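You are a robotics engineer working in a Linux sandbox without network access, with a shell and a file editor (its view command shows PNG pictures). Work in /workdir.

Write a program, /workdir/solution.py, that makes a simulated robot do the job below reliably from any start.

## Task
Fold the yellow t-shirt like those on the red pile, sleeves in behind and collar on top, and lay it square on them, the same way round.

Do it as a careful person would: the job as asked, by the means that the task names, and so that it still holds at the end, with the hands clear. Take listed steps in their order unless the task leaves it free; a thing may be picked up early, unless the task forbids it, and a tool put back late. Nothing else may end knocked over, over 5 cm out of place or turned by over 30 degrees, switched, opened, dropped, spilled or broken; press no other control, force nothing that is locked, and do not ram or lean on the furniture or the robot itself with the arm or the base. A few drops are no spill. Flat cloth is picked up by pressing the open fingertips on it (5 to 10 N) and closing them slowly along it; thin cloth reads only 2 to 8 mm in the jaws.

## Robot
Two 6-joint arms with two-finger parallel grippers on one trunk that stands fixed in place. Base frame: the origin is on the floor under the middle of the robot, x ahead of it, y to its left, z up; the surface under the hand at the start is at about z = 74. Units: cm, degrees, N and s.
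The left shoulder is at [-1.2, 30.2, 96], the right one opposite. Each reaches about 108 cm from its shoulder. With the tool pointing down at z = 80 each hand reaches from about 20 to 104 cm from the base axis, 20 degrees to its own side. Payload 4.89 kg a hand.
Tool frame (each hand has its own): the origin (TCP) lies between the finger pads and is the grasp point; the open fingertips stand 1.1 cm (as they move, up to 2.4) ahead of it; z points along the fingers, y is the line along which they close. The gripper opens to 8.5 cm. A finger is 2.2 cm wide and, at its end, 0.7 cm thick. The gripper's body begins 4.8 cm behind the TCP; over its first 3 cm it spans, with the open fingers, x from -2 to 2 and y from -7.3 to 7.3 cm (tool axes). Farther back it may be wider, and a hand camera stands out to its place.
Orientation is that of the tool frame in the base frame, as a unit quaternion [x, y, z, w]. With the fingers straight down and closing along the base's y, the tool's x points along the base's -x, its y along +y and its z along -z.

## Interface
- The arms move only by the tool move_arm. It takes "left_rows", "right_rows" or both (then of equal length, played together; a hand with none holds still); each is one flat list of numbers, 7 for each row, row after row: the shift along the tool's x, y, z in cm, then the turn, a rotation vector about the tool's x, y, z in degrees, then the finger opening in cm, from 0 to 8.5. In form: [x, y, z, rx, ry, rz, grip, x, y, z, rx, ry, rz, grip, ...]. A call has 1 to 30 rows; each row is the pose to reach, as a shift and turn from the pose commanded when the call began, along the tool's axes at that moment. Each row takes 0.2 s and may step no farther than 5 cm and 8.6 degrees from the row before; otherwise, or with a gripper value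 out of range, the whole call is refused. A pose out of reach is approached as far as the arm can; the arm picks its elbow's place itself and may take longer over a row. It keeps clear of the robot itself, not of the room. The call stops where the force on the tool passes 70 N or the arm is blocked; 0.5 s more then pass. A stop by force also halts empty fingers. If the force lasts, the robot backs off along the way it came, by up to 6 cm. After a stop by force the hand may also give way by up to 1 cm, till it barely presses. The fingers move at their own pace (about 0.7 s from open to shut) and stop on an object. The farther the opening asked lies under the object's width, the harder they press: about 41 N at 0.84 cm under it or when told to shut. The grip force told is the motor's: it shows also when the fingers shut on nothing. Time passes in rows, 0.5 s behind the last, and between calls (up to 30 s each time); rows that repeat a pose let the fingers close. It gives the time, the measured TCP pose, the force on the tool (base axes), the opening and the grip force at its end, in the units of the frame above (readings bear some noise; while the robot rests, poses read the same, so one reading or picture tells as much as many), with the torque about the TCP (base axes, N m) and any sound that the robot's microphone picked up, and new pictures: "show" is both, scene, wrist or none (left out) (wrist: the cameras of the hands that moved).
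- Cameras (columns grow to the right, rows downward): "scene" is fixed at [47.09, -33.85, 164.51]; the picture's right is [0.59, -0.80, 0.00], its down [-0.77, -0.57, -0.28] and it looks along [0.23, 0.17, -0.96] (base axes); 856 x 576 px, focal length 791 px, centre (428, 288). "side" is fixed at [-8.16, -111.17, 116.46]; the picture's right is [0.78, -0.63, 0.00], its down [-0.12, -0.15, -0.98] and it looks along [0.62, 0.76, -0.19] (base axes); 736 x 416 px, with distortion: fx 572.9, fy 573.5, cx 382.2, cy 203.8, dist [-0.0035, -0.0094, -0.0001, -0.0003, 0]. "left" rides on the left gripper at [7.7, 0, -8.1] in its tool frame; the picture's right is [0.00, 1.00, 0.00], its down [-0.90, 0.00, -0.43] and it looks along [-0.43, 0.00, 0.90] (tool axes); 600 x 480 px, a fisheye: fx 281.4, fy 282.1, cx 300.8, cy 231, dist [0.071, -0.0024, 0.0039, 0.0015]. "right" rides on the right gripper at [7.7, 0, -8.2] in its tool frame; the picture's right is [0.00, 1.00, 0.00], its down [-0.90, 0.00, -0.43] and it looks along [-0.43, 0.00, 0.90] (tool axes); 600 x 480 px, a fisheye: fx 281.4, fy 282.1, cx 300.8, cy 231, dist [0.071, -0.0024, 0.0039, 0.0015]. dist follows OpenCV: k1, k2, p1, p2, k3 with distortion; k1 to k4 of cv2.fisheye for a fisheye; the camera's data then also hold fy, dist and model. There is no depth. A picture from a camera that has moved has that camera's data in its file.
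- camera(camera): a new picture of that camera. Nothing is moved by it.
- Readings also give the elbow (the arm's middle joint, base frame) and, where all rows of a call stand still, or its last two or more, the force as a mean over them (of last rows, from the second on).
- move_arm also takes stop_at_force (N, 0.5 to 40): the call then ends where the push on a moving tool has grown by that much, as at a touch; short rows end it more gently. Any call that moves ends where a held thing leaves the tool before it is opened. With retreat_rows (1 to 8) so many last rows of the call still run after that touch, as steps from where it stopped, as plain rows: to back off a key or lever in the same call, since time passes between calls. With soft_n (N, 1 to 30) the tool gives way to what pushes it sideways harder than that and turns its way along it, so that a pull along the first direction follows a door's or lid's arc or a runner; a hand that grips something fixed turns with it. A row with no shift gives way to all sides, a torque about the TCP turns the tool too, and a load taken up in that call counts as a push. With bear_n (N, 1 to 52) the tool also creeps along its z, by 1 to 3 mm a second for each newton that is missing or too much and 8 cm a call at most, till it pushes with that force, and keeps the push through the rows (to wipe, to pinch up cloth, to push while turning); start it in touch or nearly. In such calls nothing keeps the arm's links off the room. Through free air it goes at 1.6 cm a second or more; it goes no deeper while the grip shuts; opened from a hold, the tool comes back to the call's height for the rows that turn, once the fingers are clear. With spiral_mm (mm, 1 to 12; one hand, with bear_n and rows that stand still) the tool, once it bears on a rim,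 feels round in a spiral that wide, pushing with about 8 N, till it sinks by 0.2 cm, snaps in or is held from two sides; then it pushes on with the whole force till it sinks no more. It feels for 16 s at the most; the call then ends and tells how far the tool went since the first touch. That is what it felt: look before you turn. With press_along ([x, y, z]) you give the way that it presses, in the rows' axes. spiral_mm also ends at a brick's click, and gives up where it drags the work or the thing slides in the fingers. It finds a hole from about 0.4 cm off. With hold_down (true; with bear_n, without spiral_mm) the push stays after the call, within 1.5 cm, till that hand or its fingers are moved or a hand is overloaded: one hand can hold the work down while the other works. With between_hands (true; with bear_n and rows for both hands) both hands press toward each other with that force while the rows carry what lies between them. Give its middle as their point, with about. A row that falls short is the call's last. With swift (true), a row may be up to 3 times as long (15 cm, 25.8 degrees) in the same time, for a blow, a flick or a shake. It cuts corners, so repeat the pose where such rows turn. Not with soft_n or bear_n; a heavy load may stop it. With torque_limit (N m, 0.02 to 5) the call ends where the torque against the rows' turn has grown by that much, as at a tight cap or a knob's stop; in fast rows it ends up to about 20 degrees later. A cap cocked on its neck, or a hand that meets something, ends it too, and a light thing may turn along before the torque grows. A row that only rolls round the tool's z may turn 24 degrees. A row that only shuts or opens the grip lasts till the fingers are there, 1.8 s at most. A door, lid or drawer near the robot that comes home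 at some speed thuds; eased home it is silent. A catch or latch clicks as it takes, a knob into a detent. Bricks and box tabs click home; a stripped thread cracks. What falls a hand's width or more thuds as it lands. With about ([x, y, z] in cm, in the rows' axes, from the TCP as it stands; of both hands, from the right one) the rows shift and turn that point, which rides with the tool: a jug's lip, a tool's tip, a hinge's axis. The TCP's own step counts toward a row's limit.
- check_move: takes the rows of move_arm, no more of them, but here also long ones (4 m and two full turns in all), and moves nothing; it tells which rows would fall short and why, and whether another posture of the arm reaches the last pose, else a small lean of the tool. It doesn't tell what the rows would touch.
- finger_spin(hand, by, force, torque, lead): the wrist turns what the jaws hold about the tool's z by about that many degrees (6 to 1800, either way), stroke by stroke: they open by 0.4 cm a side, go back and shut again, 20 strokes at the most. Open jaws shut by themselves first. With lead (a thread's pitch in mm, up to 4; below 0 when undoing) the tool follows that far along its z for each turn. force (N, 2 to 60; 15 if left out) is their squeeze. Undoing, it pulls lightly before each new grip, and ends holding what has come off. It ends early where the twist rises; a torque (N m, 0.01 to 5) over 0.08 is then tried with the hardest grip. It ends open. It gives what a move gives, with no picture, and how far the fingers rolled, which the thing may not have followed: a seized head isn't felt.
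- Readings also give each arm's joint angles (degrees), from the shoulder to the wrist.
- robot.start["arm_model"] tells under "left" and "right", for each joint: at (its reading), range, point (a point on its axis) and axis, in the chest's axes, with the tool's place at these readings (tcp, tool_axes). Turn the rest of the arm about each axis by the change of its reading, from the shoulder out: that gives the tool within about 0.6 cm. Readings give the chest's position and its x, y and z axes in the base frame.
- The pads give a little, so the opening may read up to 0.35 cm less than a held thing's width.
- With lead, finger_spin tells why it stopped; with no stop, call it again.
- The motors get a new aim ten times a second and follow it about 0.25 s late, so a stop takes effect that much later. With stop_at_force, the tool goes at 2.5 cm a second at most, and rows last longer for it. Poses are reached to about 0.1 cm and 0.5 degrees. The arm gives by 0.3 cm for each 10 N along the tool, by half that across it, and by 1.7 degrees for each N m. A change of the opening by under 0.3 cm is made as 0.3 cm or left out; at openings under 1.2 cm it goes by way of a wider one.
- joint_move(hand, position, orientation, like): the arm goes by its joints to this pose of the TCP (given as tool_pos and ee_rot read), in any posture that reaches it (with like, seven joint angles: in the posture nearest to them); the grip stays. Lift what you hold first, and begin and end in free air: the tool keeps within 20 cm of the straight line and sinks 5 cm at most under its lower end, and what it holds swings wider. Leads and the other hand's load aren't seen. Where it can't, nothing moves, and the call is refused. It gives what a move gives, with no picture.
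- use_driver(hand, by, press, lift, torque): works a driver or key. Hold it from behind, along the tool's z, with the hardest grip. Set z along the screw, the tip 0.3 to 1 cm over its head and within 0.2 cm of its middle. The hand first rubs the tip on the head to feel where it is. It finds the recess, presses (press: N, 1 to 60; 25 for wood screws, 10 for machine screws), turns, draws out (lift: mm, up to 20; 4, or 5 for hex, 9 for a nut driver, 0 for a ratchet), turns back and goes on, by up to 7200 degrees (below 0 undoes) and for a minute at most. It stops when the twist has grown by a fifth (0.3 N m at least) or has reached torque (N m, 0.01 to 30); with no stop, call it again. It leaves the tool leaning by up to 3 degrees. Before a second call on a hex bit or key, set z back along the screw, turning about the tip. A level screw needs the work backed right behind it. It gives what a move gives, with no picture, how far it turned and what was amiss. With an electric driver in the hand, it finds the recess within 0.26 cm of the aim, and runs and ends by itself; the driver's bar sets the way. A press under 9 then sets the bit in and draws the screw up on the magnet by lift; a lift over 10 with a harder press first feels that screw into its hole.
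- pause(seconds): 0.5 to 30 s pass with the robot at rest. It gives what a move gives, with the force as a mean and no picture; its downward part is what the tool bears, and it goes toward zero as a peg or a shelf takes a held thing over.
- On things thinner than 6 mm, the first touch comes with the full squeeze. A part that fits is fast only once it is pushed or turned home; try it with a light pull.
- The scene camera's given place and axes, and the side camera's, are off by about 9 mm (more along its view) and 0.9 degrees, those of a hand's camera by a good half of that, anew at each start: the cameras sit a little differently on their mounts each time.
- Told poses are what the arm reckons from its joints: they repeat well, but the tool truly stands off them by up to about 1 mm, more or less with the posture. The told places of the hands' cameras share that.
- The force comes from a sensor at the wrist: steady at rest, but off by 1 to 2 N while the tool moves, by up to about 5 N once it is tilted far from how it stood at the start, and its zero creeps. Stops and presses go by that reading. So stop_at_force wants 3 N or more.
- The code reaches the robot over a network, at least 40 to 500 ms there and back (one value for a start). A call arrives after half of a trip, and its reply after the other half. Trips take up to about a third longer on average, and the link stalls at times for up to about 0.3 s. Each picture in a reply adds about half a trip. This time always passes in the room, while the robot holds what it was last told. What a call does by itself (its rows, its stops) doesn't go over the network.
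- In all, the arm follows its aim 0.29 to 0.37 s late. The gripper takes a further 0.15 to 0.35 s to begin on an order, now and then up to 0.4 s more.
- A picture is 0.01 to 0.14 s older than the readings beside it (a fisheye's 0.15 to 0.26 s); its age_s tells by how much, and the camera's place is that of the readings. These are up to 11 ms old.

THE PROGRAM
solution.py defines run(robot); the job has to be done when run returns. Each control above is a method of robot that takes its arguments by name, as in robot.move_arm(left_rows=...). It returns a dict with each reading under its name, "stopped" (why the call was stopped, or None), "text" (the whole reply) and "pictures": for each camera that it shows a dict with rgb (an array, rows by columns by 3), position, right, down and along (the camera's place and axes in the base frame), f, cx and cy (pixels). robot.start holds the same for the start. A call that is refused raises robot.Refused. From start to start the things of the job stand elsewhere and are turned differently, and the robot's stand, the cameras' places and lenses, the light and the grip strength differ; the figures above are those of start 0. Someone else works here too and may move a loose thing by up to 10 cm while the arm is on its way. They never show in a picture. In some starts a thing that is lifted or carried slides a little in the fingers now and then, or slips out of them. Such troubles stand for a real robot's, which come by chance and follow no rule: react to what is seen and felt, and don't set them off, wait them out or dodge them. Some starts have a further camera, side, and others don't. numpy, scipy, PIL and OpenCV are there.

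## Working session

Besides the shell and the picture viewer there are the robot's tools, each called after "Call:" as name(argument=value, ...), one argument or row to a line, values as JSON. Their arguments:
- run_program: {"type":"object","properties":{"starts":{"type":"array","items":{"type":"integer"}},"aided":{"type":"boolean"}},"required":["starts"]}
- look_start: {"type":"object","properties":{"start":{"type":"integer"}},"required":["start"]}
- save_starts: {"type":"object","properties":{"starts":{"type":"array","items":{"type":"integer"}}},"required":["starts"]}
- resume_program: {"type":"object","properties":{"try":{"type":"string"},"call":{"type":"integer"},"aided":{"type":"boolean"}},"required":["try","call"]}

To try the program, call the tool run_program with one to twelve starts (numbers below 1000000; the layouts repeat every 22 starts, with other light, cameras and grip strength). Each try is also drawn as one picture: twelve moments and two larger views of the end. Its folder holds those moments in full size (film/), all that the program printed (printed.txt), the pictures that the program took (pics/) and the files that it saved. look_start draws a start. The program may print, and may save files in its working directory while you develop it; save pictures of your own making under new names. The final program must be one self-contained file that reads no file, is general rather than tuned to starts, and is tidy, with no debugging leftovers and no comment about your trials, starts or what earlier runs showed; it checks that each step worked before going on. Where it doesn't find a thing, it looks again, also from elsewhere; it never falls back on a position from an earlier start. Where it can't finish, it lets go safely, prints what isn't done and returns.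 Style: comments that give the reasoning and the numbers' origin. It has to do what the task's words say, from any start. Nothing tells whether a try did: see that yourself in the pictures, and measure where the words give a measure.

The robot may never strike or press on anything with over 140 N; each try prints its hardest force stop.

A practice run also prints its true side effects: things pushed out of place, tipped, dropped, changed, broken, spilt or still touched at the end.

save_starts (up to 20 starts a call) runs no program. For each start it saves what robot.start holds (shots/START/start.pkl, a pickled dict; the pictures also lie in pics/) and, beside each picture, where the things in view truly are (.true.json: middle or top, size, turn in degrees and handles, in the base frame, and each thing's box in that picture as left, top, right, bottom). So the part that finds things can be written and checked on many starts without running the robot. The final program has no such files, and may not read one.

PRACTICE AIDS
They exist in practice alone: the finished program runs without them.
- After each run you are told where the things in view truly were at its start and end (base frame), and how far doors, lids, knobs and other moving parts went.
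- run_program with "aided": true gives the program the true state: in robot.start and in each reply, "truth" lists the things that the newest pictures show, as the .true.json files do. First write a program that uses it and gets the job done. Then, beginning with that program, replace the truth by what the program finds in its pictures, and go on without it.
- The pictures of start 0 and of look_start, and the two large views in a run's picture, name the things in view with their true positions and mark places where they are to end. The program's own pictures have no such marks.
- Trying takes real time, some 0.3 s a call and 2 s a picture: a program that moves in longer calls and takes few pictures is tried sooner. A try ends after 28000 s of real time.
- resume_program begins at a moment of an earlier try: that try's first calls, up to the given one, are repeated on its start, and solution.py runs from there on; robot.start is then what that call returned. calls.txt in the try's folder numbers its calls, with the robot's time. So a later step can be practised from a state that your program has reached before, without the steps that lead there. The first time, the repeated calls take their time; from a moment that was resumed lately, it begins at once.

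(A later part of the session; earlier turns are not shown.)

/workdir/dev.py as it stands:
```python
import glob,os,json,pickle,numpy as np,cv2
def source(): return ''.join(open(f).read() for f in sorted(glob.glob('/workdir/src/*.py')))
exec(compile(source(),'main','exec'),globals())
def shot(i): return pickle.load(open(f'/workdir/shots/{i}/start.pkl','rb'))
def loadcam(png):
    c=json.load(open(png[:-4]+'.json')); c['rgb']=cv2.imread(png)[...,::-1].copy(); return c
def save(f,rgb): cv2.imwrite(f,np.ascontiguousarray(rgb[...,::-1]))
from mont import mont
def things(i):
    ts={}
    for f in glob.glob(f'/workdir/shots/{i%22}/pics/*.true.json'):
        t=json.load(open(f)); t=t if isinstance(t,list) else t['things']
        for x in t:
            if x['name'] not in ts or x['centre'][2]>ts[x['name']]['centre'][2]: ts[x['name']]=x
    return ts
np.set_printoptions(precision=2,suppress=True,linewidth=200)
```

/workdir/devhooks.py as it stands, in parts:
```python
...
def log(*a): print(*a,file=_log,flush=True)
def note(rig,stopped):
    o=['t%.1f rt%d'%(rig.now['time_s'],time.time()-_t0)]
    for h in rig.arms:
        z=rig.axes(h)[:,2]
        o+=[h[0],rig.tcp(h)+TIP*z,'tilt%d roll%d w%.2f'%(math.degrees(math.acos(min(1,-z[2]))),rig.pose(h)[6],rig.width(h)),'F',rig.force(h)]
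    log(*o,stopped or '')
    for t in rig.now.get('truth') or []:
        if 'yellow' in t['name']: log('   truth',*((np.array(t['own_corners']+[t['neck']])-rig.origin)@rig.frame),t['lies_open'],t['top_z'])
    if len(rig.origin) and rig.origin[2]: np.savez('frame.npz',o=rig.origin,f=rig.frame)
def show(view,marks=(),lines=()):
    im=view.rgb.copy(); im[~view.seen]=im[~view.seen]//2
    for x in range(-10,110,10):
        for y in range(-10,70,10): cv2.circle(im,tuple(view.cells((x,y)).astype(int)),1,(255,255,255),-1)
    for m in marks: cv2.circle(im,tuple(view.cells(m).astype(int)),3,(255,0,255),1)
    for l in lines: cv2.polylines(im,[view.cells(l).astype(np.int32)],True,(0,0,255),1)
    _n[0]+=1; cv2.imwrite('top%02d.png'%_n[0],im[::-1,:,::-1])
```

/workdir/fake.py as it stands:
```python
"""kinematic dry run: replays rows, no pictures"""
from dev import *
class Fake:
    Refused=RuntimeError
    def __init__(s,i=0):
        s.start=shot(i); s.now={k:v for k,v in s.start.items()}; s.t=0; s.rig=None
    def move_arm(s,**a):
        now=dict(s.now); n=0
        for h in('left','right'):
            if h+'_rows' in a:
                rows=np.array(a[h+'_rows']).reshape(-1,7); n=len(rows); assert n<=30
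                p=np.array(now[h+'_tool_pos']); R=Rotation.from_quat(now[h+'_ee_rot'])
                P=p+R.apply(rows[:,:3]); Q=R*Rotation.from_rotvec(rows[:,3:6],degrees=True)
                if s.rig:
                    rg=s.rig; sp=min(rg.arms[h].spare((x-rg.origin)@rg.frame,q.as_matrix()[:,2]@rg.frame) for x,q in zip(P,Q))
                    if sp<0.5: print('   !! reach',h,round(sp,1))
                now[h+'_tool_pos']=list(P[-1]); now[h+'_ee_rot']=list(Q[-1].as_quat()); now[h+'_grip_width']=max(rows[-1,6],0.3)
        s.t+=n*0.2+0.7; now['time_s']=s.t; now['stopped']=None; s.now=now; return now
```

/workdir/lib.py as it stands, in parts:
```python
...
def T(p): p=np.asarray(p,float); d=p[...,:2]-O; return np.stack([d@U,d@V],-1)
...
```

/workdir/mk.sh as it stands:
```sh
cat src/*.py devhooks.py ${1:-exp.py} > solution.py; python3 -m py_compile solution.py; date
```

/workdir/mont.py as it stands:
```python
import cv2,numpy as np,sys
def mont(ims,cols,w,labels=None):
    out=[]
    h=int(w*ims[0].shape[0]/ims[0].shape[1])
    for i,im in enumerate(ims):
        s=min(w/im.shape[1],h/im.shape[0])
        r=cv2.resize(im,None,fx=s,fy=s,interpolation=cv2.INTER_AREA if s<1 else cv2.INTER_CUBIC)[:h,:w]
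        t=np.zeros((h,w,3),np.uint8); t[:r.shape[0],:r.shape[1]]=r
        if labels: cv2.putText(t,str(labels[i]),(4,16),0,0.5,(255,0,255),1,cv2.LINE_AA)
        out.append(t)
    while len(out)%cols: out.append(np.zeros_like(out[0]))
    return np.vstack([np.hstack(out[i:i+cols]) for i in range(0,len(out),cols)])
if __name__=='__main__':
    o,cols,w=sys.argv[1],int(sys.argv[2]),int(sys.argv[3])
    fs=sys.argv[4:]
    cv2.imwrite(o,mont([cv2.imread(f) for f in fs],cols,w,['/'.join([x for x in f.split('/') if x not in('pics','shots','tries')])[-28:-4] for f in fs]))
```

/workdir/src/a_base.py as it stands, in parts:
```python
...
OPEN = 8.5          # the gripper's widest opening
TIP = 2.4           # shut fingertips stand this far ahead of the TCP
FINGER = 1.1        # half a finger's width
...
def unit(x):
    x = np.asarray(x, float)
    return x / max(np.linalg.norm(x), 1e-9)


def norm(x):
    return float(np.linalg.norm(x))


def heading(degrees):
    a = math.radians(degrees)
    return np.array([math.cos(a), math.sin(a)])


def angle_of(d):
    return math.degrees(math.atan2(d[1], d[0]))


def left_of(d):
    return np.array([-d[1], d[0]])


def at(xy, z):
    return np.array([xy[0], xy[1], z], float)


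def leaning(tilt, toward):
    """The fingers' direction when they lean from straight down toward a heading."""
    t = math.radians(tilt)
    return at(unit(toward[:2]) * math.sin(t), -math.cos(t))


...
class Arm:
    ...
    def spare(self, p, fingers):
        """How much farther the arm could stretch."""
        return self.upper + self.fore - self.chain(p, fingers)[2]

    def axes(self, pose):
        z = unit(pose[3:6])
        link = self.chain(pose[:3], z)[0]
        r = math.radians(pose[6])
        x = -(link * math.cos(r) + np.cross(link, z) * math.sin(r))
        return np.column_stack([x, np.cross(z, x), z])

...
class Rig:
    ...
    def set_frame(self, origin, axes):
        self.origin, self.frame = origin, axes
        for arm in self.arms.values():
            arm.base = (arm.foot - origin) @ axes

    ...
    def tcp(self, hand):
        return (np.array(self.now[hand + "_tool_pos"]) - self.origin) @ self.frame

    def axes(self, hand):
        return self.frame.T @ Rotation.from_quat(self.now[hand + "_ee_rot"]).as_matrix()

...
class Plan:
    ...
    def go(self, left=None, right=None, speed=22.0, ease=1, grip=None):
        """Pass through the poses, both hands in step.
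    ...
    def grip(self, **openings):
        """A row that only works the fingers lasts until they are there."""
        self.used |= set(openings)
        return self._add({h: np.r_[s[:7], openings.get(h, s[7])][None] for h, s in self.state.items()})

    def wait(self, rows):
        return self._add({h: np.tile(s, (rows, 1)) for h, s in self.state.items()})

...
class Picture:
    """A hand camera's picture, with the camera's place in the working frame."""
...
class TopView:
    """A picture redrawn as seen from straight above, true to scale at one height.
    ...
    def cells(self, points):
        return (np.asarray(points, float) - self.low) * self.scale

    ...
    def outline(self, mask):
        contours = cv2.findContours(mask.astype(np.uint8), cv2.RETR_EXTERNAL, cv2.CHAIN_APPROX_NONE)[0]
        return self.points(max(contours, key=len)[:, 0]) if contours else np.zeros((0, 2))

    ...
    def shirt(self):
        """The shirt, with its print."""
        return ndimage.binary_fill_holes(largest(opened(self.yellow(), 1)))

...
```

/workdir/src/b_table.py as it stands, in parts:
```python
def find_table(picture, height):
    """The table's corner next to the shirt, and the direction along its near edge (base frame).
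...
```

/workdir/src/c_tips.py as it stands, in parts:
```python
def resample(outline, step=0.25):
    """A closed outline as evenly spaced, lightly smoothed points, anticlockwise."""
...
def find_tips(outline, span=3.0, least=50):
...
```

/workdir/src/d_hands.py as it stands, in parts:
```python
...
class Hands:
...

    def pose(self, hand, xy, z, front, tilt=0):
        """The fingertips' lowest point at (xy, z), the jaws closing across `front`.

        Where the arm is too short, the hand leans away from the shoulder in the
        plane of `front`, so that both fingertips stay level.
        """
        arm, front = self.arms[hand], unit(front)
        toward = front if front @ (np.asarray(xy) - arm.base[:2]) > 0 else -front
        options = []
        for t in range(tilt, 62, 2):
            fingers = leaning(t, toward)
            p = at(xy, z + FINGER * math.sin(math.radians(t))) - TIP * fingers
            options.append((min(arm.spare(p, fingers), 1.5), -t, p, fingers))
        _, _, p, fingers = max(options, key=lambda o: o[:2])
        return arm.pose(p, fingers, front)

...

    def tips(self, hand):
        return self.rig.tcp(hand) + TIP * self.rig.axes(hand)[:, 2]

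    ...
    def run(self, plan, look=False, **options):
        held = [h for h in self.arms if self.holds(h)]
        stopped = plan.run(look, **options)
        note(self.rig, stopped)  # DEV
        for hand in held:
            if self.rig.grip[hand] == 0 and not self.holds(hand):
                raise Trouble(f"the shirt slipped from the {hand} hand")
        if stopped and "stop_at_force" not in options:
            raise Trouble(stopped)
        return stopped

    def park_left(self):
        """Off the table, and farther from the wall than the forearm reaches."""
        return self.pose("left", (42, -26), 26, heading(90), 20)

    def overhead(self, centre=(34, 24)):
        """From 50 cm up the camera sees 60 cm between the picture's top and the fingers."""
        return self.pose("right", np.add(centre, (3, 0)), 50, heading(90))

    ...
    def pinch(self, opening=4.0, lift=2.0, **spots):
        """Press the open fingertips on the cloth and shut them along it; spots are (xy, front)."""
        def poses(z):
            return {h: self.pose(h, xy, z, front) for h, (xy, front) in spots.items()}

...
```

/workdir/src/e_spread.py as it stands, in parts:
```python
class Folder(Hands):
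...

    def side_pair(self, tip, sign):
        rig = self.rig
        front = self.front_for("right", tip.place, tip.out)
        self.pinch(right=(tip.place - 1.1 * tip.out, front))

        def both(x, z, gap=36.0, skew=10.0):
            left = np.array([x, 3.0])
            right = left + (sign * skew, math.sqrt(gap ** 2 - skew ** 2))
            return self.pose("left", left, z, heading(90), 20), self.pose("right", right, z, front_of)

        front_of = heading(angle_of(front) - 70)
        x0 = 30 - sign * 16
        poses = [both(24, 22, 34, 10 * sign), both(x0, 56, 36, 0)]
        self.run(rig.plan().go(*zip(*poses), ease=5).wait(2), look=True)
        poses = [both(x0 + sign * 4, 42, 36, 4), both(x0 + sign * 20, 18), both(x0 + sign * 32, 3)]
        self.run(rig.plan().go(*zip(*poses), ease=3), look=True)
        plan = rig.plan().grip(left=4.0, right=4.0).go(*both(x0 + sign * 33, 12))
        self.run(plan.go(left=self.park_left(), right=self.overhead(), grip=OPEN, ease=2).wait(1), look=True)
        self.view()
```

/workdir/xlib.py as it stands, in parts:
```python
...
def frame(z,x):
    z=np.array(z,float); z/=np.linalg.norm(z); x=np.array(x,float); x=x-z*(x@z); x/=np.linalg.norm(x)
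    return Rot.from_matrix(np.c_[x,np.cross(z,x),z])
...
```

View /workdir/v/a.png

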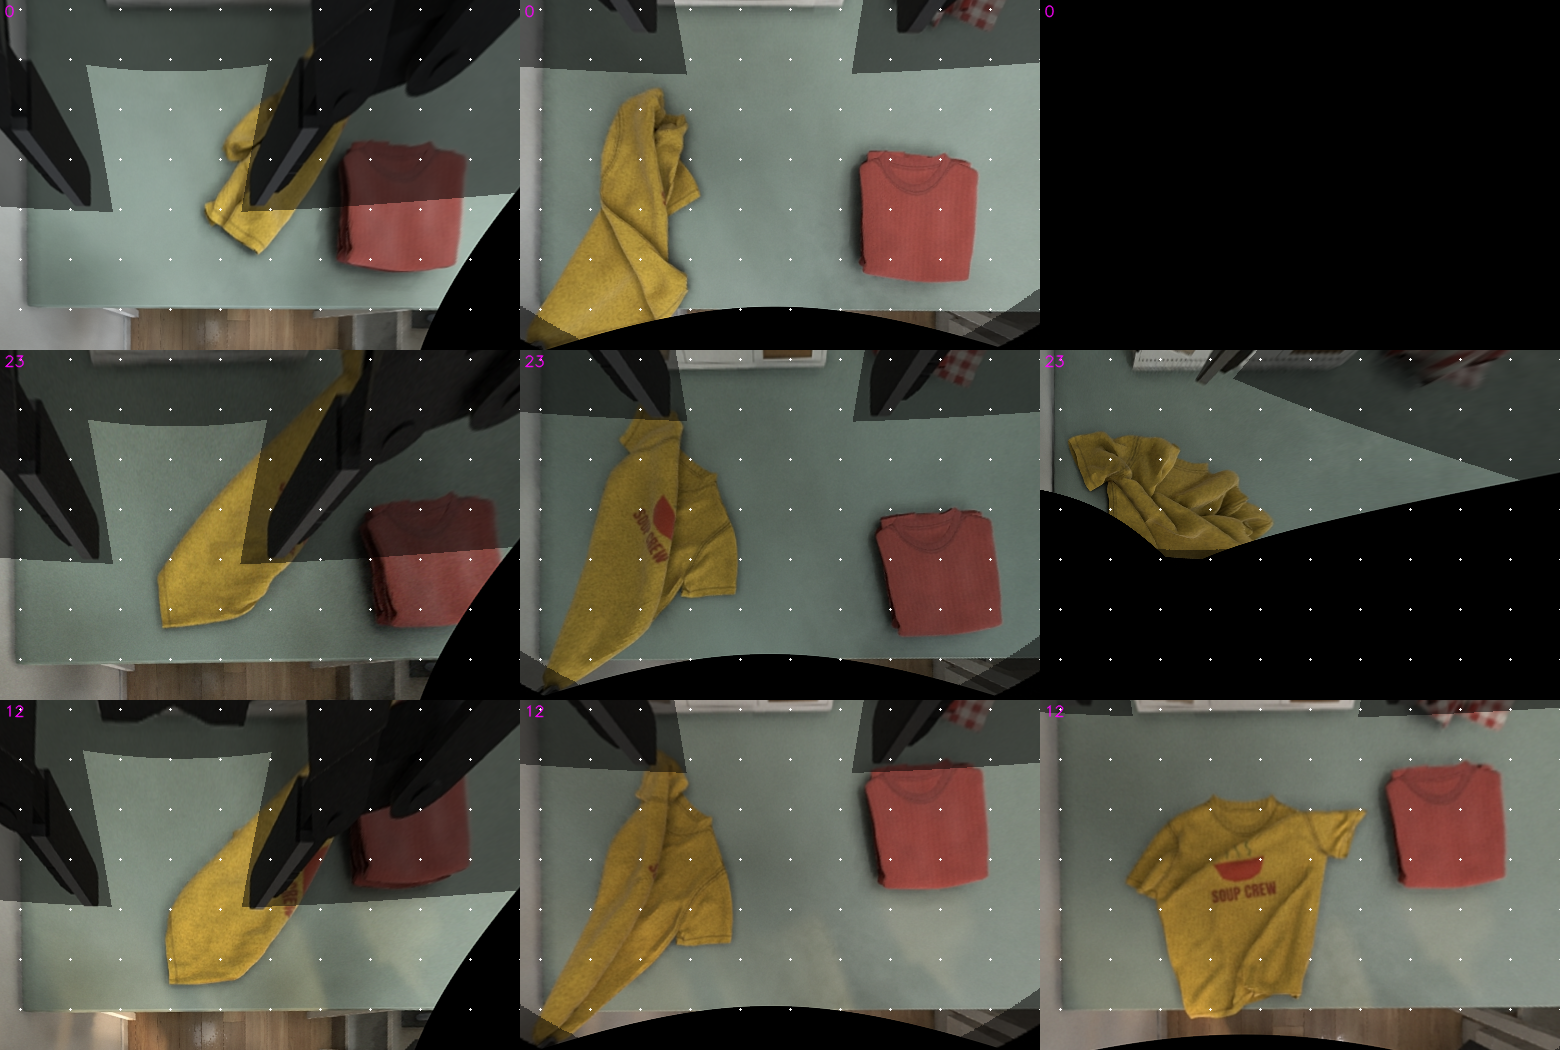

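```bash
cd /workdir && sed -n '5,40p' runs/007_start0/log.txt | cut -c1-200 | grep -v "0.2 82.0" | head -22; echo; tail -10 runs/007_start23/log.txt | cut -c1-200; cat > t6.py <<'E'
from fake import *
def note(rig,s): print('  ',round(rig.now['time_s'],1),*[np.r_[rig.tcp(h)+TIP*rig.axes(h)[:,2],rig.pose(h)[6]] for h in rig.arms])
log=print
r=Fake(12); f=Folder(r); r.rig=f.rig
z=np.load('runs/007_start12/frame.npz'); f.rig.set_frame(z['o'],z['f'])
for h,xy,zz,fr,t in (('left',(14,3),56,90,20),('right',(14,39),56,65,0),('right',(14,39),56,110,0),('right',(46,39),56,90,0),('left',(46,3),56,90,20)):
    p=f.pose(h,np.array(xy),zz,heading(fr),t); print(h,p,f.arms[h].spare(p[:3],p[3:6]),f.arms[h].base)
E
python3 t6.py
```

```text
t9.5 rt13 l [ 42.  -26.   26.4] tilt19 roll2 w8.53 F [ 0.4 -0.2  0.1] r [47.5 18.6 18. ] tilt0 roll66 w8.53 F [-0.4  0.2  0.1] 
tip [46.8 14.4] 102.27829439643047 [46.6 14.5  3.9] [1. 0.]
t12.8 rt18 l [ 42.  -26.   26.4] tilt19 roll3 w8.53 F [ 0.1 -0.6  0.2] r [12.5 15.1 17.9] tilt0 roll22 w8.53 F [ 0.4 -0.5  0. ] 
t15.1 rt22 l [ 42.  -26.   26.4] tilt19 roll2 w8.53 F [ 0.2 -0.6  0. ] r [14.6 23.  18. ] tilt0 roll27 w8.53 F [ 0.6 -0.1  0.5] 
tip [18.4 17.9] 87.08963246751387 [19.  17.7  2.5] [-1.   0.2]
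t18.9 rt28 l [ 42.  -26.   26.4] tilt19 roll2 w8.53 F [-0.  -0.4  0.2] r [27.9 31.9 18.1] tilt0 roll-33 w8.53 F [-0.1  0.   0.3] 
t21.2 rt32 l [ 42.  -26.   26.4] tilt19 roll2 w8.53 F [ 0.1 -0.5  0.1] r [35.8 32.4 18. ] tilt0 roll-28 w8.53 F [-0.3 -0.6  0.7] 
tip [32.1 27.2] 78.57773600831572 [32.4 27.3  2.3] [-0.1  1. ]
t24.0 rt35 l [ 42.  -26.   26.4] tilt19 roll3 w8.53 F [ 0.1 -0.4  0.1] r [32.5 26.3 12. ] tilt0 roll-29 w4.00 F [0.5 0.2 0.7] 
t31.7 rt87 l [ 42.  -26.   26.4] tilt19 roll2 w8.53 F [ 0.1 -0.4 -0.2] r [32.3 26.3  0.1] tilt0 roll-29 w0.43 F [-2.8  1.3 12. ] 
   truth [34.8  9.8  0.6] [30.8 13.3  0.2] [37.1 16.   0.1] [19.3 18.4  0.7] [31.2 20.8  0.2] 0.2 81.9
t37.2 rt133 l [ 42.  -26.   26.4] tilt19 roll3 w8.53 F [ 0.4 -0.3  0. ] r [28.   6.5 62.8] tilt13 roll9 w0.43 F [ 1.  -0.   0.4] 
   truth [30.8  2.8 20.5] [29.7  8.2 15.8] [26.4  5.1 31.8] [24.2 -2.5 48. ] [29.1  4.1 59.6] 0.1 139.0
t42.6 rt174 l [31.1  3.  24.1] tilt0 roll-5 w8.53 F [-0.2 -0.2 -0.1] r [61.8 47.6 13.9] tilt0 roll-8 w0.43 F [-0.4 -0.6  0.2] 
   truth [40.2 15.9  1.1] [37.6 17.6  0.2] [40.7 31.5  1.4] [49.3 37.1  4.7] [59.7 43.7 11.7] 0.29 90.6
trail [37.  19.4] [-1. -0.] 72.4314701191954 40.081036489009705
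t47.5 rt210 l [38.2 19.4  0.7] tilt30 roll-26 w0.40 F [ 3.1 -1.3  8.3] r [61.8 47.6 13.9] tilt0 roll-8 w0.43 F [-0.7 -0.4  0. ] 
   truth [39.6 15.6  1.1] [37.  18.2  0.1] [40.7 31.7  1.4] [49.2 37.2  4.7] [59.7 43.7 11.7] 0.29 90.6
t51.8 rt242 l [37.1  1.3 41.9] tilt19 roll-1 w0.40 F [ 0.1 -0.1 -0.5] r [43.7 39.6 42. ] tilt0 roll-13 w0.43 F [ 0.1 -0.6 -0.4] 
   truth [43.5  8.2 20.1] [36.5  0.  41.3] [40.7 26.1 13.4] [38.1 34.6 26.3] [44.2 38.2 38.9] 0.2 118.7
t58.4 rt284 l [15.9  1.  14.5] tilt19 roll-17 w0.40 F [ 0.4 -0.1  0. ] r [46.1 24.  33.9] tilt0 roll-27 w8.53 F [-0.4  0.4  0.9] 
   truth [27.9  4.7  0.3] [15.2 -0.1 13.9] [31.2 23.6  0.1] [19.3 33.9  0.1] [23.3 38.9  0.4] 0.33 90.0

   truth [25.9 20.1  0.2] [15.9  0.7 15.5] [37.6 14.8  0.1] [21.2 53.9  0.4] [29.6 40.6  0.2] 0.49 90.0
third [38.6 13.3] [ 0.7 -0.7] 76.65750618953875
t65.9 rt356 l [16.   1.1 14.4] tilt20 roll-15 w0.39 F [-0.6  0.3  0. ] r [37.8 14.1  0.1] tilt0 roll5 w0.39 F [ 1.9  2.1 11.7] 
   truth [26.  19.9  0.2] [15.9  0.7 15.5] [37.3 14.8  0.8] [21.2 53.9  0.4] [29.7 40.4  0.2] 0.48 90.1
t72.3 rt400 l [46.   2.8 56.6] tilt39 roll4 w0.39 F [-0.9  2.5 -0.9] r [46.  39.2 55.8] tilt21 roll-50 w0.39 F [ 0.2 -2.5 -2. ] 
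   truth [44.7 -1.7 27.4] [45.9  2.2 57.4] [46.2 39.6 56.7] [40.3 27.5  9.1] [49.3 41.3 30.8] 0.14 132.3
t77.2 rt431 l [21.2  3.1 12.4] tilt20 roll-11 w0.39 F [-0.9  2.  -0.2] r [11.7 37.8 13.2] tilt28 roll-73 w0.39 F [ 1.  -3.  -1.5] 
   truth [34.4 -0.5  0.2] [21.2  2.6 13.3] [11.9 38.2 14.3] [38.2 27.5  0.1] [23.8 40.6  0.2] 0.48 89.6
t80.0 rt448 l [19.6  3.  12.4] tilt20 roll-12 w4.00 F [ 0.4 -0.1 -0.2] r [11.4 37.9 13.1] tilt30 roll-73 w4.00 F [ 0.7 -1.  -2.4] 
   truth [32.5 -0.5  0.1] [21.8 19.6  0.9] [ 2.8 43.7  0.6] [38.2 27.5  0.1] [23.9 40.6  0.2] 0.56 77.9
left [ 14.     1.66  58.6    0.     0.56  -0.83 -13.76] 1.5602184906023808 [ 20.98 -82.82  22.  ]
right [ 13.12  37.12  58.15   0.37   0.78  -0.5  -66.16] -6.239925082386307 [ 79.94 -22.99  22.  ]
right [ 14.61  37.32  58.42  -0.25   0.7   -0.67 -16.02] 2.244283843430196 [ 79.94 -22.99  22.  ]
right [ 46.    38.5   58.58   0.     0.21  -0.98 -18.89] 1.7765771077079364 [ 79.94 -22.99  22.  ]
left [46.    1.39 58.52  0.    0.67 -0.74  7.12] 1.9829259778430526 [ 20.98 -82.82  22.  ]
```

```bash
cd /workdir && cat >> dev.py <<'E'
def runview(run,pic,low=(-4,-8),high=(100,62),z=0.3,scale=10):
    fr=np.load(f'/workdir/runs/{run}/frame.npz')
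    if pic is None: f=sorted(glob.glob(f'/workdir/runs/{run}/pics/*_right.png'))[-1]
    else: f=f'/workdir/runs/{run}/pics/{pic}.png'
    return TopView(Picture(loadcam(f),fr['o'],fr['f']),low,high,z,scale)
def draw(v,marks=(),lines=(),g=5):
    im=v.rgb.copy()
    for x in range(-10,110,g):
        for y in range(-10,70,g): cv2.circle(im,tuple(v.cells((x,y)).astype(int)),2 if x%10==0 and y%10==0 else 1,(255,255,255),-1)
    for m in marks: cv2.circle(im,tuple(v.cells(m).astype(int)),3,(255,0,255),1)
    for l in lines: cv2.polylines(im,[v.cells(l).astype(np.int32)],True,(0,0,255),1,cv2.LINE_AA)
    im=np.ascontiguousarray(im[::-1,:,::-1])
    for x in range(0,110,10):
        cv2.putText(im,str(x),(int(v.cells((x,0))[0])-6,im.shape[0]-3),0,0.35,(255,255,0),1)
        cv2.putText(im,str(x),(2,im.shape[0]-int(v.cells((0,x))[1])+3),0,0.35,(255,255,0),1)
    return im
E
python3 - <<'E'
from dev import *
v=runview('007_start12',None,(5,-8),(95,52),0.3,14)
cv2.imwrite('v/a.png',draw(v))
E
```

```text
(no output)
```

View /workdir/v/a.png

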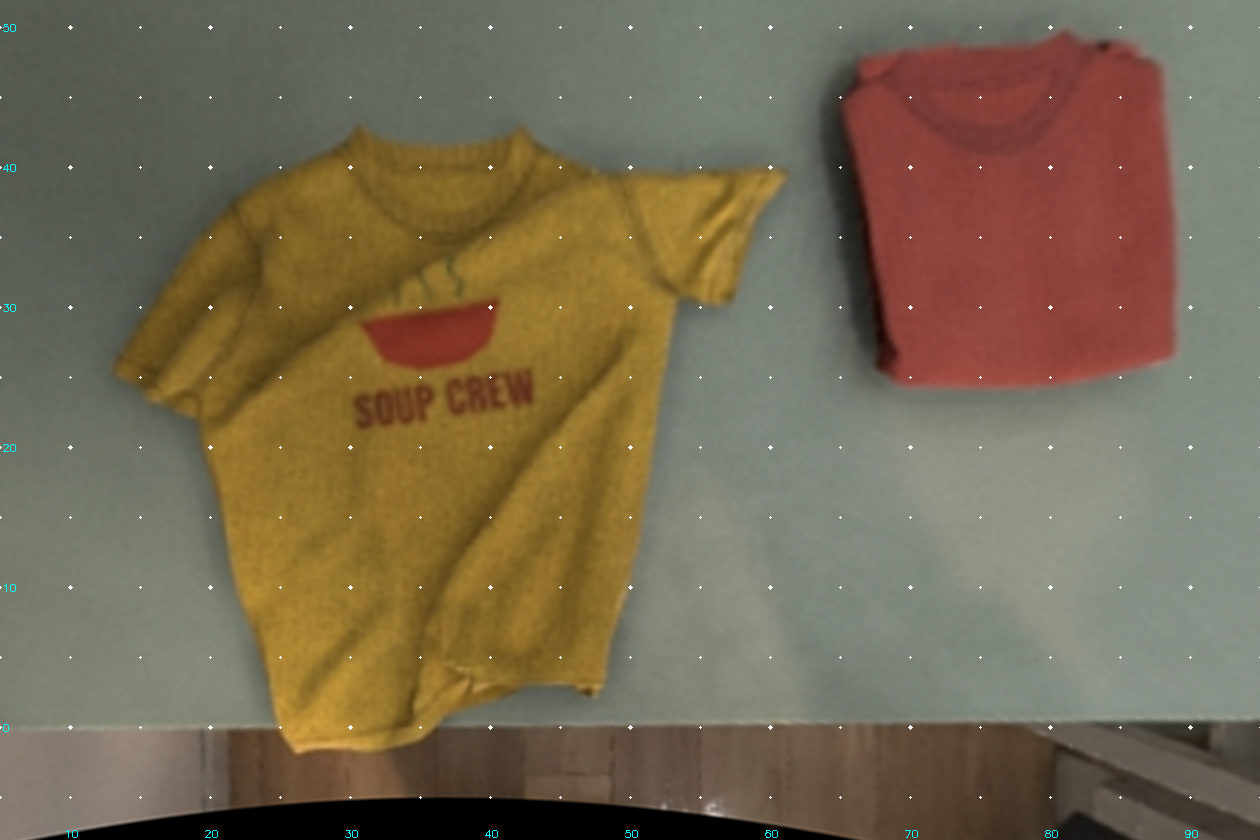

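```bash
cd /workdir && python3 - <<'E'
from dev import *
import lib
for i in range(22):
    t=things(i); c=t.get('table caddy leaflet'); p=t['folded red t-shirt']
    if c is None: print(i,'?',lib.T(p['centre']),p['yaw']+135); continue
    corner=lib.T(c['centre'])-lib.T([104.6,-73.4])+[2,-2]
    q=lib.T(p['centre'])-corner; a=p['yaw']+135
    cs=np.array([q+sx*10.75*heading(a)+sy*12.2*heading(a+90) for sx in(-1,1) for sy in(-1,1)])
    print(i,corner,q,a,'left edge',cs[0],cs[1],'heap',lib.T(t['yellow t-shirt']['centre'])-corner)
E
```

```text
0 ? [73.26 16.69] -2.0
1 ? [80.82 15.49] 7.0
2 ? [68.24 30.62] -15.0
3 ? [71.98 29.42] 0.0
4 ? [77.5  27.15] -29.0
5 ? [70.78 14.64] 6.0
6 ? [72.05 29.63] -6.0
7 ? [79.55 22.56] 12.0
8 ? [81.67 30.62] 2.0
9 ? [77.43 26.38] -14.0
10 ? [68.73 23.62] -30.0
11 ? [81.18 19.8 ] -25.0
12 ? [82.24 33.73] 5.0
13 ? [71.49 26.23] 10.0
14 ? [65.27 35.71] 20.0
15 ? [84.71 30.26] -11.0
16 ? [76.65 27.01] 28.0
17 ? [80.4  21.99] 19.0
18 ? [77.85 21.85] 1.0
19 ? [74.1 35.5] 13.0
20 ? [71.98 33.52] 32.0
21 ? [69.37 29.2 ] 13.0
```

```bash
cd /workdir && python3 - <<'E'
from dev import *
import lib
for i in range(22):
    t=things(i); p=t['folded red t-shirt']; s=shot(i)
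    f=find_table(Picture(s['pictures']['left'],np.zeros(3),np.eye(3)),74)
    corner=lib.T(f[0]) if f else np.array([2.,-2])
    q=lib.T(p['centre'])-corner; a=p['yaw']+135
    cs=np.array([q+sx*10.75*heading(a)+sy*12.2*heading(a+90) for sx in(-1,1) for sy in(-1,1)])
    print(i,bool(f),corner.round(0),q.round(0),a,'left edge',cs[0].round(0),cs[1].round(0),'heap',(lib.T(t['yellow t-shirt']['centre'])-corner).round(0))
E
```

```text
0 True [ 2. -3.] [72. 19.] -2.0 left edge [61.  8.] [61. 32.] heap [33. 16.]
1 True [ 2. -3.] [79. 19.] 7.0 left edge [70.  5.] [67. 30.] heap [37. 18.]
2 True [-2. -3.] [70. 34.] -15.0 left edge [56. 25.] [63. 48.] heap [32. 25.]
3 False [ 2. -2.] [70. 31.] 0.0 left edge [59. 19.] [59. 44.] heap [33. 25.]
4 True [ 2. -4.] [75. 31.] -29.0 left edge [60. 26.] [72. 47.] heap [34. 26.]
5 True [ 1. -3.] [69. 18.] 6.0 left edge [60.  5.] [57. 29.] heap [33. 23.]
6 True [ 2. -4.] [70. 33.] -6.0 left edge [58. 22.] [60. 47.] heap [36. 19.]
7 True [ 3. -4.] [77. 27.] 12.0 left edge [69. 13.] [64. 37.] heap [32. 17.]
8 True [ 2. -3.] [80. 34.] 2.0 left edge [70. 21.] [69. 46.] heap [34. 17.]
9 False [ 2. -2.] [75. 28.] -14.0 left edge [62. 19.] [68. 43.] heap [26. 30.]
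10 True [ 2. -3.] [66. 27.] -30.0 left edge [51. 22.] [63. 43.] heap [26. 26.]
11 True [ 2. -3.] [79. 22.] -25.0 left edge [65. 16.] [75. 38.] heap [31. 25.]
12 True [ 7. -3.] [75. 37.] 5.0 left edge [66. 24.] [63. 48.] heap [36. 19.]
13 True [ 3. -2.] [68. 29.] 10.0 left edge [60. 15.] [56. 39.] heap [34. 25.]
14 True [-3.  2.] [68. 33.] 20.0 left edge [62. 18.] [54. 41.] heap [36. 23.]
15 True [ 8. -3.] [77. 34.] -11.0 left edge [64. 24.] [69. 48.] heap [25. 24.]
16 True [ 4. -4.] [73. 31.] 28.0 left edge [69. 16.] [58. 37.] heap [29. 30.]
17 True [ 2. -2.] [79. 24.] 19.0 left edge [73.  9.] [65. 32.] heap [36. 25.]
18 True [ 2. -3.] [76. 25.] 1.0 left edge [65. 13.] [65. 37.] heap [33. 23.]
19 False [ 2. -2.] [72. 37.] 13.0 left edge [64. 23.] [59. 47.] heap [21. 30.]
20 True [-3. -4.] [75. 37.] 32.0 left edge [72. 21.] [59. 42.] heap [31. 29.]
21 True [ 3. -4.] [66. 33.] 13.0 left edge [59. 18.] [53. 42.] heap [35. 20.]
```

```bash
cd /workdir && python3 - <<'E'
s=open('src/d_hands.py').read()
a=s.index('    def pose(self, hand'); b=s.index('    def tips(self')
s=s[:a]+'''    def pose(self, hand, xy, z, front, tilt=0, level=False):
        """The fingertips' lowest point at (xy, z), the jaws closing across `front`.

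        Where the arm is too short, the hand leans away from the shoulder; with
        `level`, only in the plane of `front`, so that both fingertips touch alike.
        """
        arm, front = self.arms[hand], unit(front)
        toward = np.asarray(xy) - arm.base[:2]
        if level:
            toward = front * np.sign(front @ toward)
        options = []
        for t in range(tilt, 72, 2):
            fingers = leaning(t, toward)
            p = at(xy, z + FINGER * math.sin(math.radians(t))) - TIP * fingers
            options.append((min(arm.spare(p, fingers), 1.5), -t, p, fingers))
        _, _, p, fingers = max(options, key=lambda o: o[:2])
        return arm.pose(p, fingers, front)

    def front_for(self, hand, xy, direction):
        """Of the two ways round, the one with the wrist's roll nearer to the middle of its range."""
        return min((direction, -direction), key=lambda f: abs(self.pose(hand, xy, 0, f)[6]))

'''+s[b:]
s=s.replace("self.pose(h, xy, z, front) for h, (xy, front) in spots.items()}","self.pose(h, xy, z, front, level=True) for h, (xy, front) in spots.items()}")
s=s.replace("        note(self.rig, stopped)  # DEV","        note(self.rig, stopped, plan)  # DEV")
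open('src/d_hands.py','w').write(s)

s=open('devhooks.py').read()
s=s.replace("def note(rig,stopped):\n    o=['t%.1f rt%d'%(rig.now['time_s'],time.time()-_t0)]","def note(rig,stopped,plan):\n    o=['t%.1f rt%d rows%d'%(rig.now['time_s'],time.time()-_t0,sum(len(l['left']) for l in plan.legs))]")
s=s.replace("    log(*o,stopped or '')","""    log(*o,stopped or '')
    for h in plan.used:
        if norm(plan.state[h][:3]-rig.tcp(h))>1: log('   SHORT',h,plan.state[h][:3],rig.tcp(h))
    extra=[l for l in rig.now['text'].split('\\n') if not re.match(r'(time_s|left|right|chest|truth)',l)]
    if extra and not stopped: log('   TEXT',' | '.join(extra)[:300])""")
s+='''
def resumed(robot,run):
    import pickle
    if 'arm_model' not in robot.start: robot.start['arm_model']=pickle.load(open('/workdir/shots/0/start.pkl','rb'))['arm_model']; log('no arm model')
    f=Folder(robot); z=np.load(f'/workdir/runs/{run}/frame.npz'); f.rig.set_frame(z['o'],z['f']); return f
RUN=int((re.search(r'/(\\d+)_',os.getcwd()) or [0,0])[1])
'''
open('devhooks.py','w').write(s)

s=open('src/e_spread.py').read()
a=s.index('    def side_pair')
s=s[:a]+'''    def side_pair(self, tip):
        rig = self.rig
        front = heading(np.clip(angle_of(tip.out), -20, 60))
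        self.run(rig.plan().go(right=self.pose("right", tip.place, 8, front), grip=4.0))
        self.pinch(right=(tip.place - 1.1 * tip.out, front))

        def both(x, z, gap, skew, turn, y=5.0):
            left = np.array([x, y])
            right = left + (-skew, math.sqrt(gap ** 2 - skew ** 2))
            return self.pose("left", left, z, heading(90), 20), self.pose("right", right, z * 1.08, heading(turn))

        poses = [both(30, 24, 33, -14, 40), both(54, 45, 35, 0, 100)]
        self.run(rig.plan().go(*zip(*poses), ease=5).wait(1), look=True)
        poses = [both(48, 32, 35, 3, 110), both(35, 14, 34, 7, 120), both(25, 6, 33, 8, 130, 4), both(14, 2.5, 32, 8, 135, 3)]
        self.run(rig.plan().go(*zip(*poses), ease=3), look=True)
        plan = rig.plan().grip(left=3.0, right=3.0).go(*both(14, 10, 32, 8, 135, 3))
        self.run(plan.go(left=self.park_left(), right=self.overhead(), grip=OPEN, ease=2).wait(1), look=True)

    def landmarks(self, view):
        ring = resample(view.outline(view.shirt()))
        top = ring[:, 1].max()
        neck = ring[ring[:, 1] > top - 2.0]
        neck = np.array([(neck[:, 0].min() + neck[:, 0].max()) / 2, top])
        upper, lower = ring[ring[:, 1] > top - 24], ring[ring[:, 1] < top - 30]
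        hem = {s: lower[np.argmax(lower @ [s, -1])] for s in (-1, 1)}
        cuff = {s: upper[np.argmax(upper[:, 0] * s)] for s in (-1, 1)}
        show(view, [neck, *hem.values(), *cuff.values()])  # DEV
        log("marks", neck, hem, cuff)  # DEV
        return neck, hem, cuff

    def fold_side(self, side, neck, axis, hem, cuff, pull=0.0):
        rig = self.rig
        out = -side * left_of(axis)
        fronts = {"left": heading(90), "right": heading(90 if side > 0 else 135)}
        spots = {"left": hem - 1.2 * out + 1.3 * axis, "right": cuff - 1.3 * out}
        self.run(rig.plan().go(**{h: self.pose(h, spots[h], 8, fronts[h], level=True) for h in spots}, grip=4.5))
        self.pinch(4.5, **{h: (spots[h], fronts[h]) for h in spots})
        reach = {"left": (spots["left"] - neck) @ out - 8.5, "right": (spots["right"] - neck) @ out - 10.0}
        ways = {h: [] for h in spots}
        for a in np.radians([30, 60, 90, 120, 150, 180]):
            for h in spots:
                d = reach[h]
                z = min(0.85 * d, 10) * math.sin(a) + 1.5 * a / math.pi
                ways[h].append(self.pose(h, spots[h] - out * (d - 0.5) * (1 - math.cos(a)), z, fronts[h], level=True))
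        self.run(rig.plan().go(**ways, speed=18, ease=2), look=True)
        up = {h: np.r_[w[-1][:3] + (0, 0, 8), w[-1][3:]] for h, w in ways.items()}
        plan = rig.plan().grip(left=2.5, right=2.5).go(**{h: self.pose(h, ways[h][-1][:2], 9, fronts[h]) for h in ways})
        self.run(plan.go(left=self.park_left(), right=self.overhead(), grip=OPEN, ease=2).wait(1), look=True)
'''
open('src/e_spread.py','w').write(s)
E
cat > exp.py <<'E'
def run(robot):
    f=resumed(robot,'007_start12')
    try:
        view=f.view()
        tip=max(find_tips(view.outline(view.shirt()), least=35),key=lambda t:t.place[0])
        f.side_pair(tip)
        neck,hem,cuff=f.landmarks(f.view())
    except Trouble as e:
        print(e); log(e)
E
sh mk.sh
```

```text
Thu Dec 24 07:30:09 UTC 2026
```

Call:
resume_program(
  try="007_start12",
  call=12,
  aided=true,
)

```text
start 12: the program ran to its end; ended at 65 s after 5 calls; force stops 0; side effects: none; picture: runs/008_start12/film.png
truly, at the start (base frame, cm): yellow t-shirt middle [66.1, -39.2, 76.6], its own corners (two of the hem, then the upper outer ends) [[60.1, -39.3, 74.6], [64.3, -35.9, 74.2], [65.7, -42.7, 74.1], [71.3, -25.6, 74.7]], the middle of its top edge [71.2, -37.1, 74.2], 20% lying open; folded red t-shirt middle [50.7, -80.0, 77.1], turned -130.0 degrees; folded red t-shirt middle [51.5, -81.2, 75.0], turned -132.0 degrees
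truly, at the end (base frame, cm): yellow t-shirt middle [74.1, -38.6, 74.6], its own corners (two of the hem, then the upper outer ends) [[49.2, -30.1, 70.4], [68.8, -13.9, 74.6], [98.9, -30.5, 74.7], [68.4, -52.5, 74.1]], the middle of its top edge [86.6, -54.9, 74.2], 82% lying open
stopped in row 4 (left hand): the arm was blocked (forearm on something outside); the commanded pose is now the measured one
```

```bash
cd /workdir; cut -c1-260 runs/008_start12/log.txt; cat runs/008_start12/calls.txt | tail -6; ls runs/008_start12/pics
```

```text
t51.7 rt284 rows15 l [16.2  1.1 14.3] tilt20 roll-12 w0.23 F [ 0.8 -0.2  0.3] r [37.5 13.5  8.1] tilt0 roll-145 w4.03 F [-0.5  0.1  0.4] 
   truth [25.3 19.5  0.2] [16.1  0.4 14.9] [37.3 14.9  0.1] [24.  51.6  0.5] [30.  41.3  0.2] 0.42 90.5
t54.5 rt304 rows7 l [16.2  1.1 14.3] tilt20 roll-12 w0.23 F [0.7 0.1 0.1] r [36.8 14.7  0.2] tilt0 roll-145 w0.29 F [ 1.3  2.5 12.1] 
   truth [25.4 19.   0.2] [16.1  0.4 14.9] [37.2 14.5  0.2] [24.  51.4  0.5] [30.3 40.7  0.2] 0.41 90.5
t59.1 rt399 rows22 l [51.7  5.  43.4] tilt34 roll14 w0.23 F [ 0.2 -0.4 -0.4] r [53.3 39.9 45.9] tilt0 roll-6 w0.29 F [ 0.3  0.1 -1.2] 
   SHORT right [54. 40. 51.] [53.3 40.  48.3]
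   SHORT left [53.5  3.7 47.6] [51.2  3.7 45.4]
   truth [59.3  3.2 16.4] [51.5  4.2 43.8] [53.3 40.4 45.8] [47.7 29.9  0.3] [53.7 43.7 20.1] 0.14 121.4
t63.7 rt431 rows19 l [14.6  2.8  3.1] tilt20 roll-13 w0.23 F [ 0.7 -0.4  0.5] r [ 6.2 33.9  2.7] tilt6 roll1 w0.29 F [ 0.8  0.8 -1. ] 
   TEXT the left forearm leant on something, up to 31 N | hardest press of base, trunk or arm so far: 31 N
   truth [40.8 -1.6 -3.5] [14.4  2.1  3.7] [ 5.9 34.2  2.6] [42.9 28.3  0.1] [31.5 42.7  0.2] 0.8 79.7
t65.4 rt441 rows17 l [14.9  2.5  3.5] tilt19 roll-14 w5.49 F [1.1 0.  0.4] r [ 6.  34.   4.7] tilt6 roll1 w3.93 F [ 0.4  0.1 -0.1] stopped in row 4 (left hand): the arm was blocked (forearm on something outside); the commanded pose is now the measured one
   SHORT right [37.  24.  52.4] [ 6.2 33.9  7.1]
   SHORT left [ 41.7 -26.8  28.6] [15.   1.7  5.8]
   truth [40.8 -1.3 -3.6] [15.5  1.1  0.6] [ 5.7 34.   0.7] [42.9 28.3  0.1] [31.6 42.8  0.2] 0.82 78.2
stopped in row 4 (left hand): the arm was blocked (forearm on something outside); the commanded pose is now the measured one
12 47.8 s move_arm
13 51.7 s move_arm
14 54.5 s move_arm
15 59.1 s move_arm
16 63.7 s move_arm
17 65.4 s move_arm
018_left.json
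018_left.png
018_right.json
018_right.png
023_left.json
023_left.png
023_right.json
023_right.png
024_left.json
024_left.png
024_right.json
024_right.png
026_left.json
026_left.png
026_right.json
026_right.png
```

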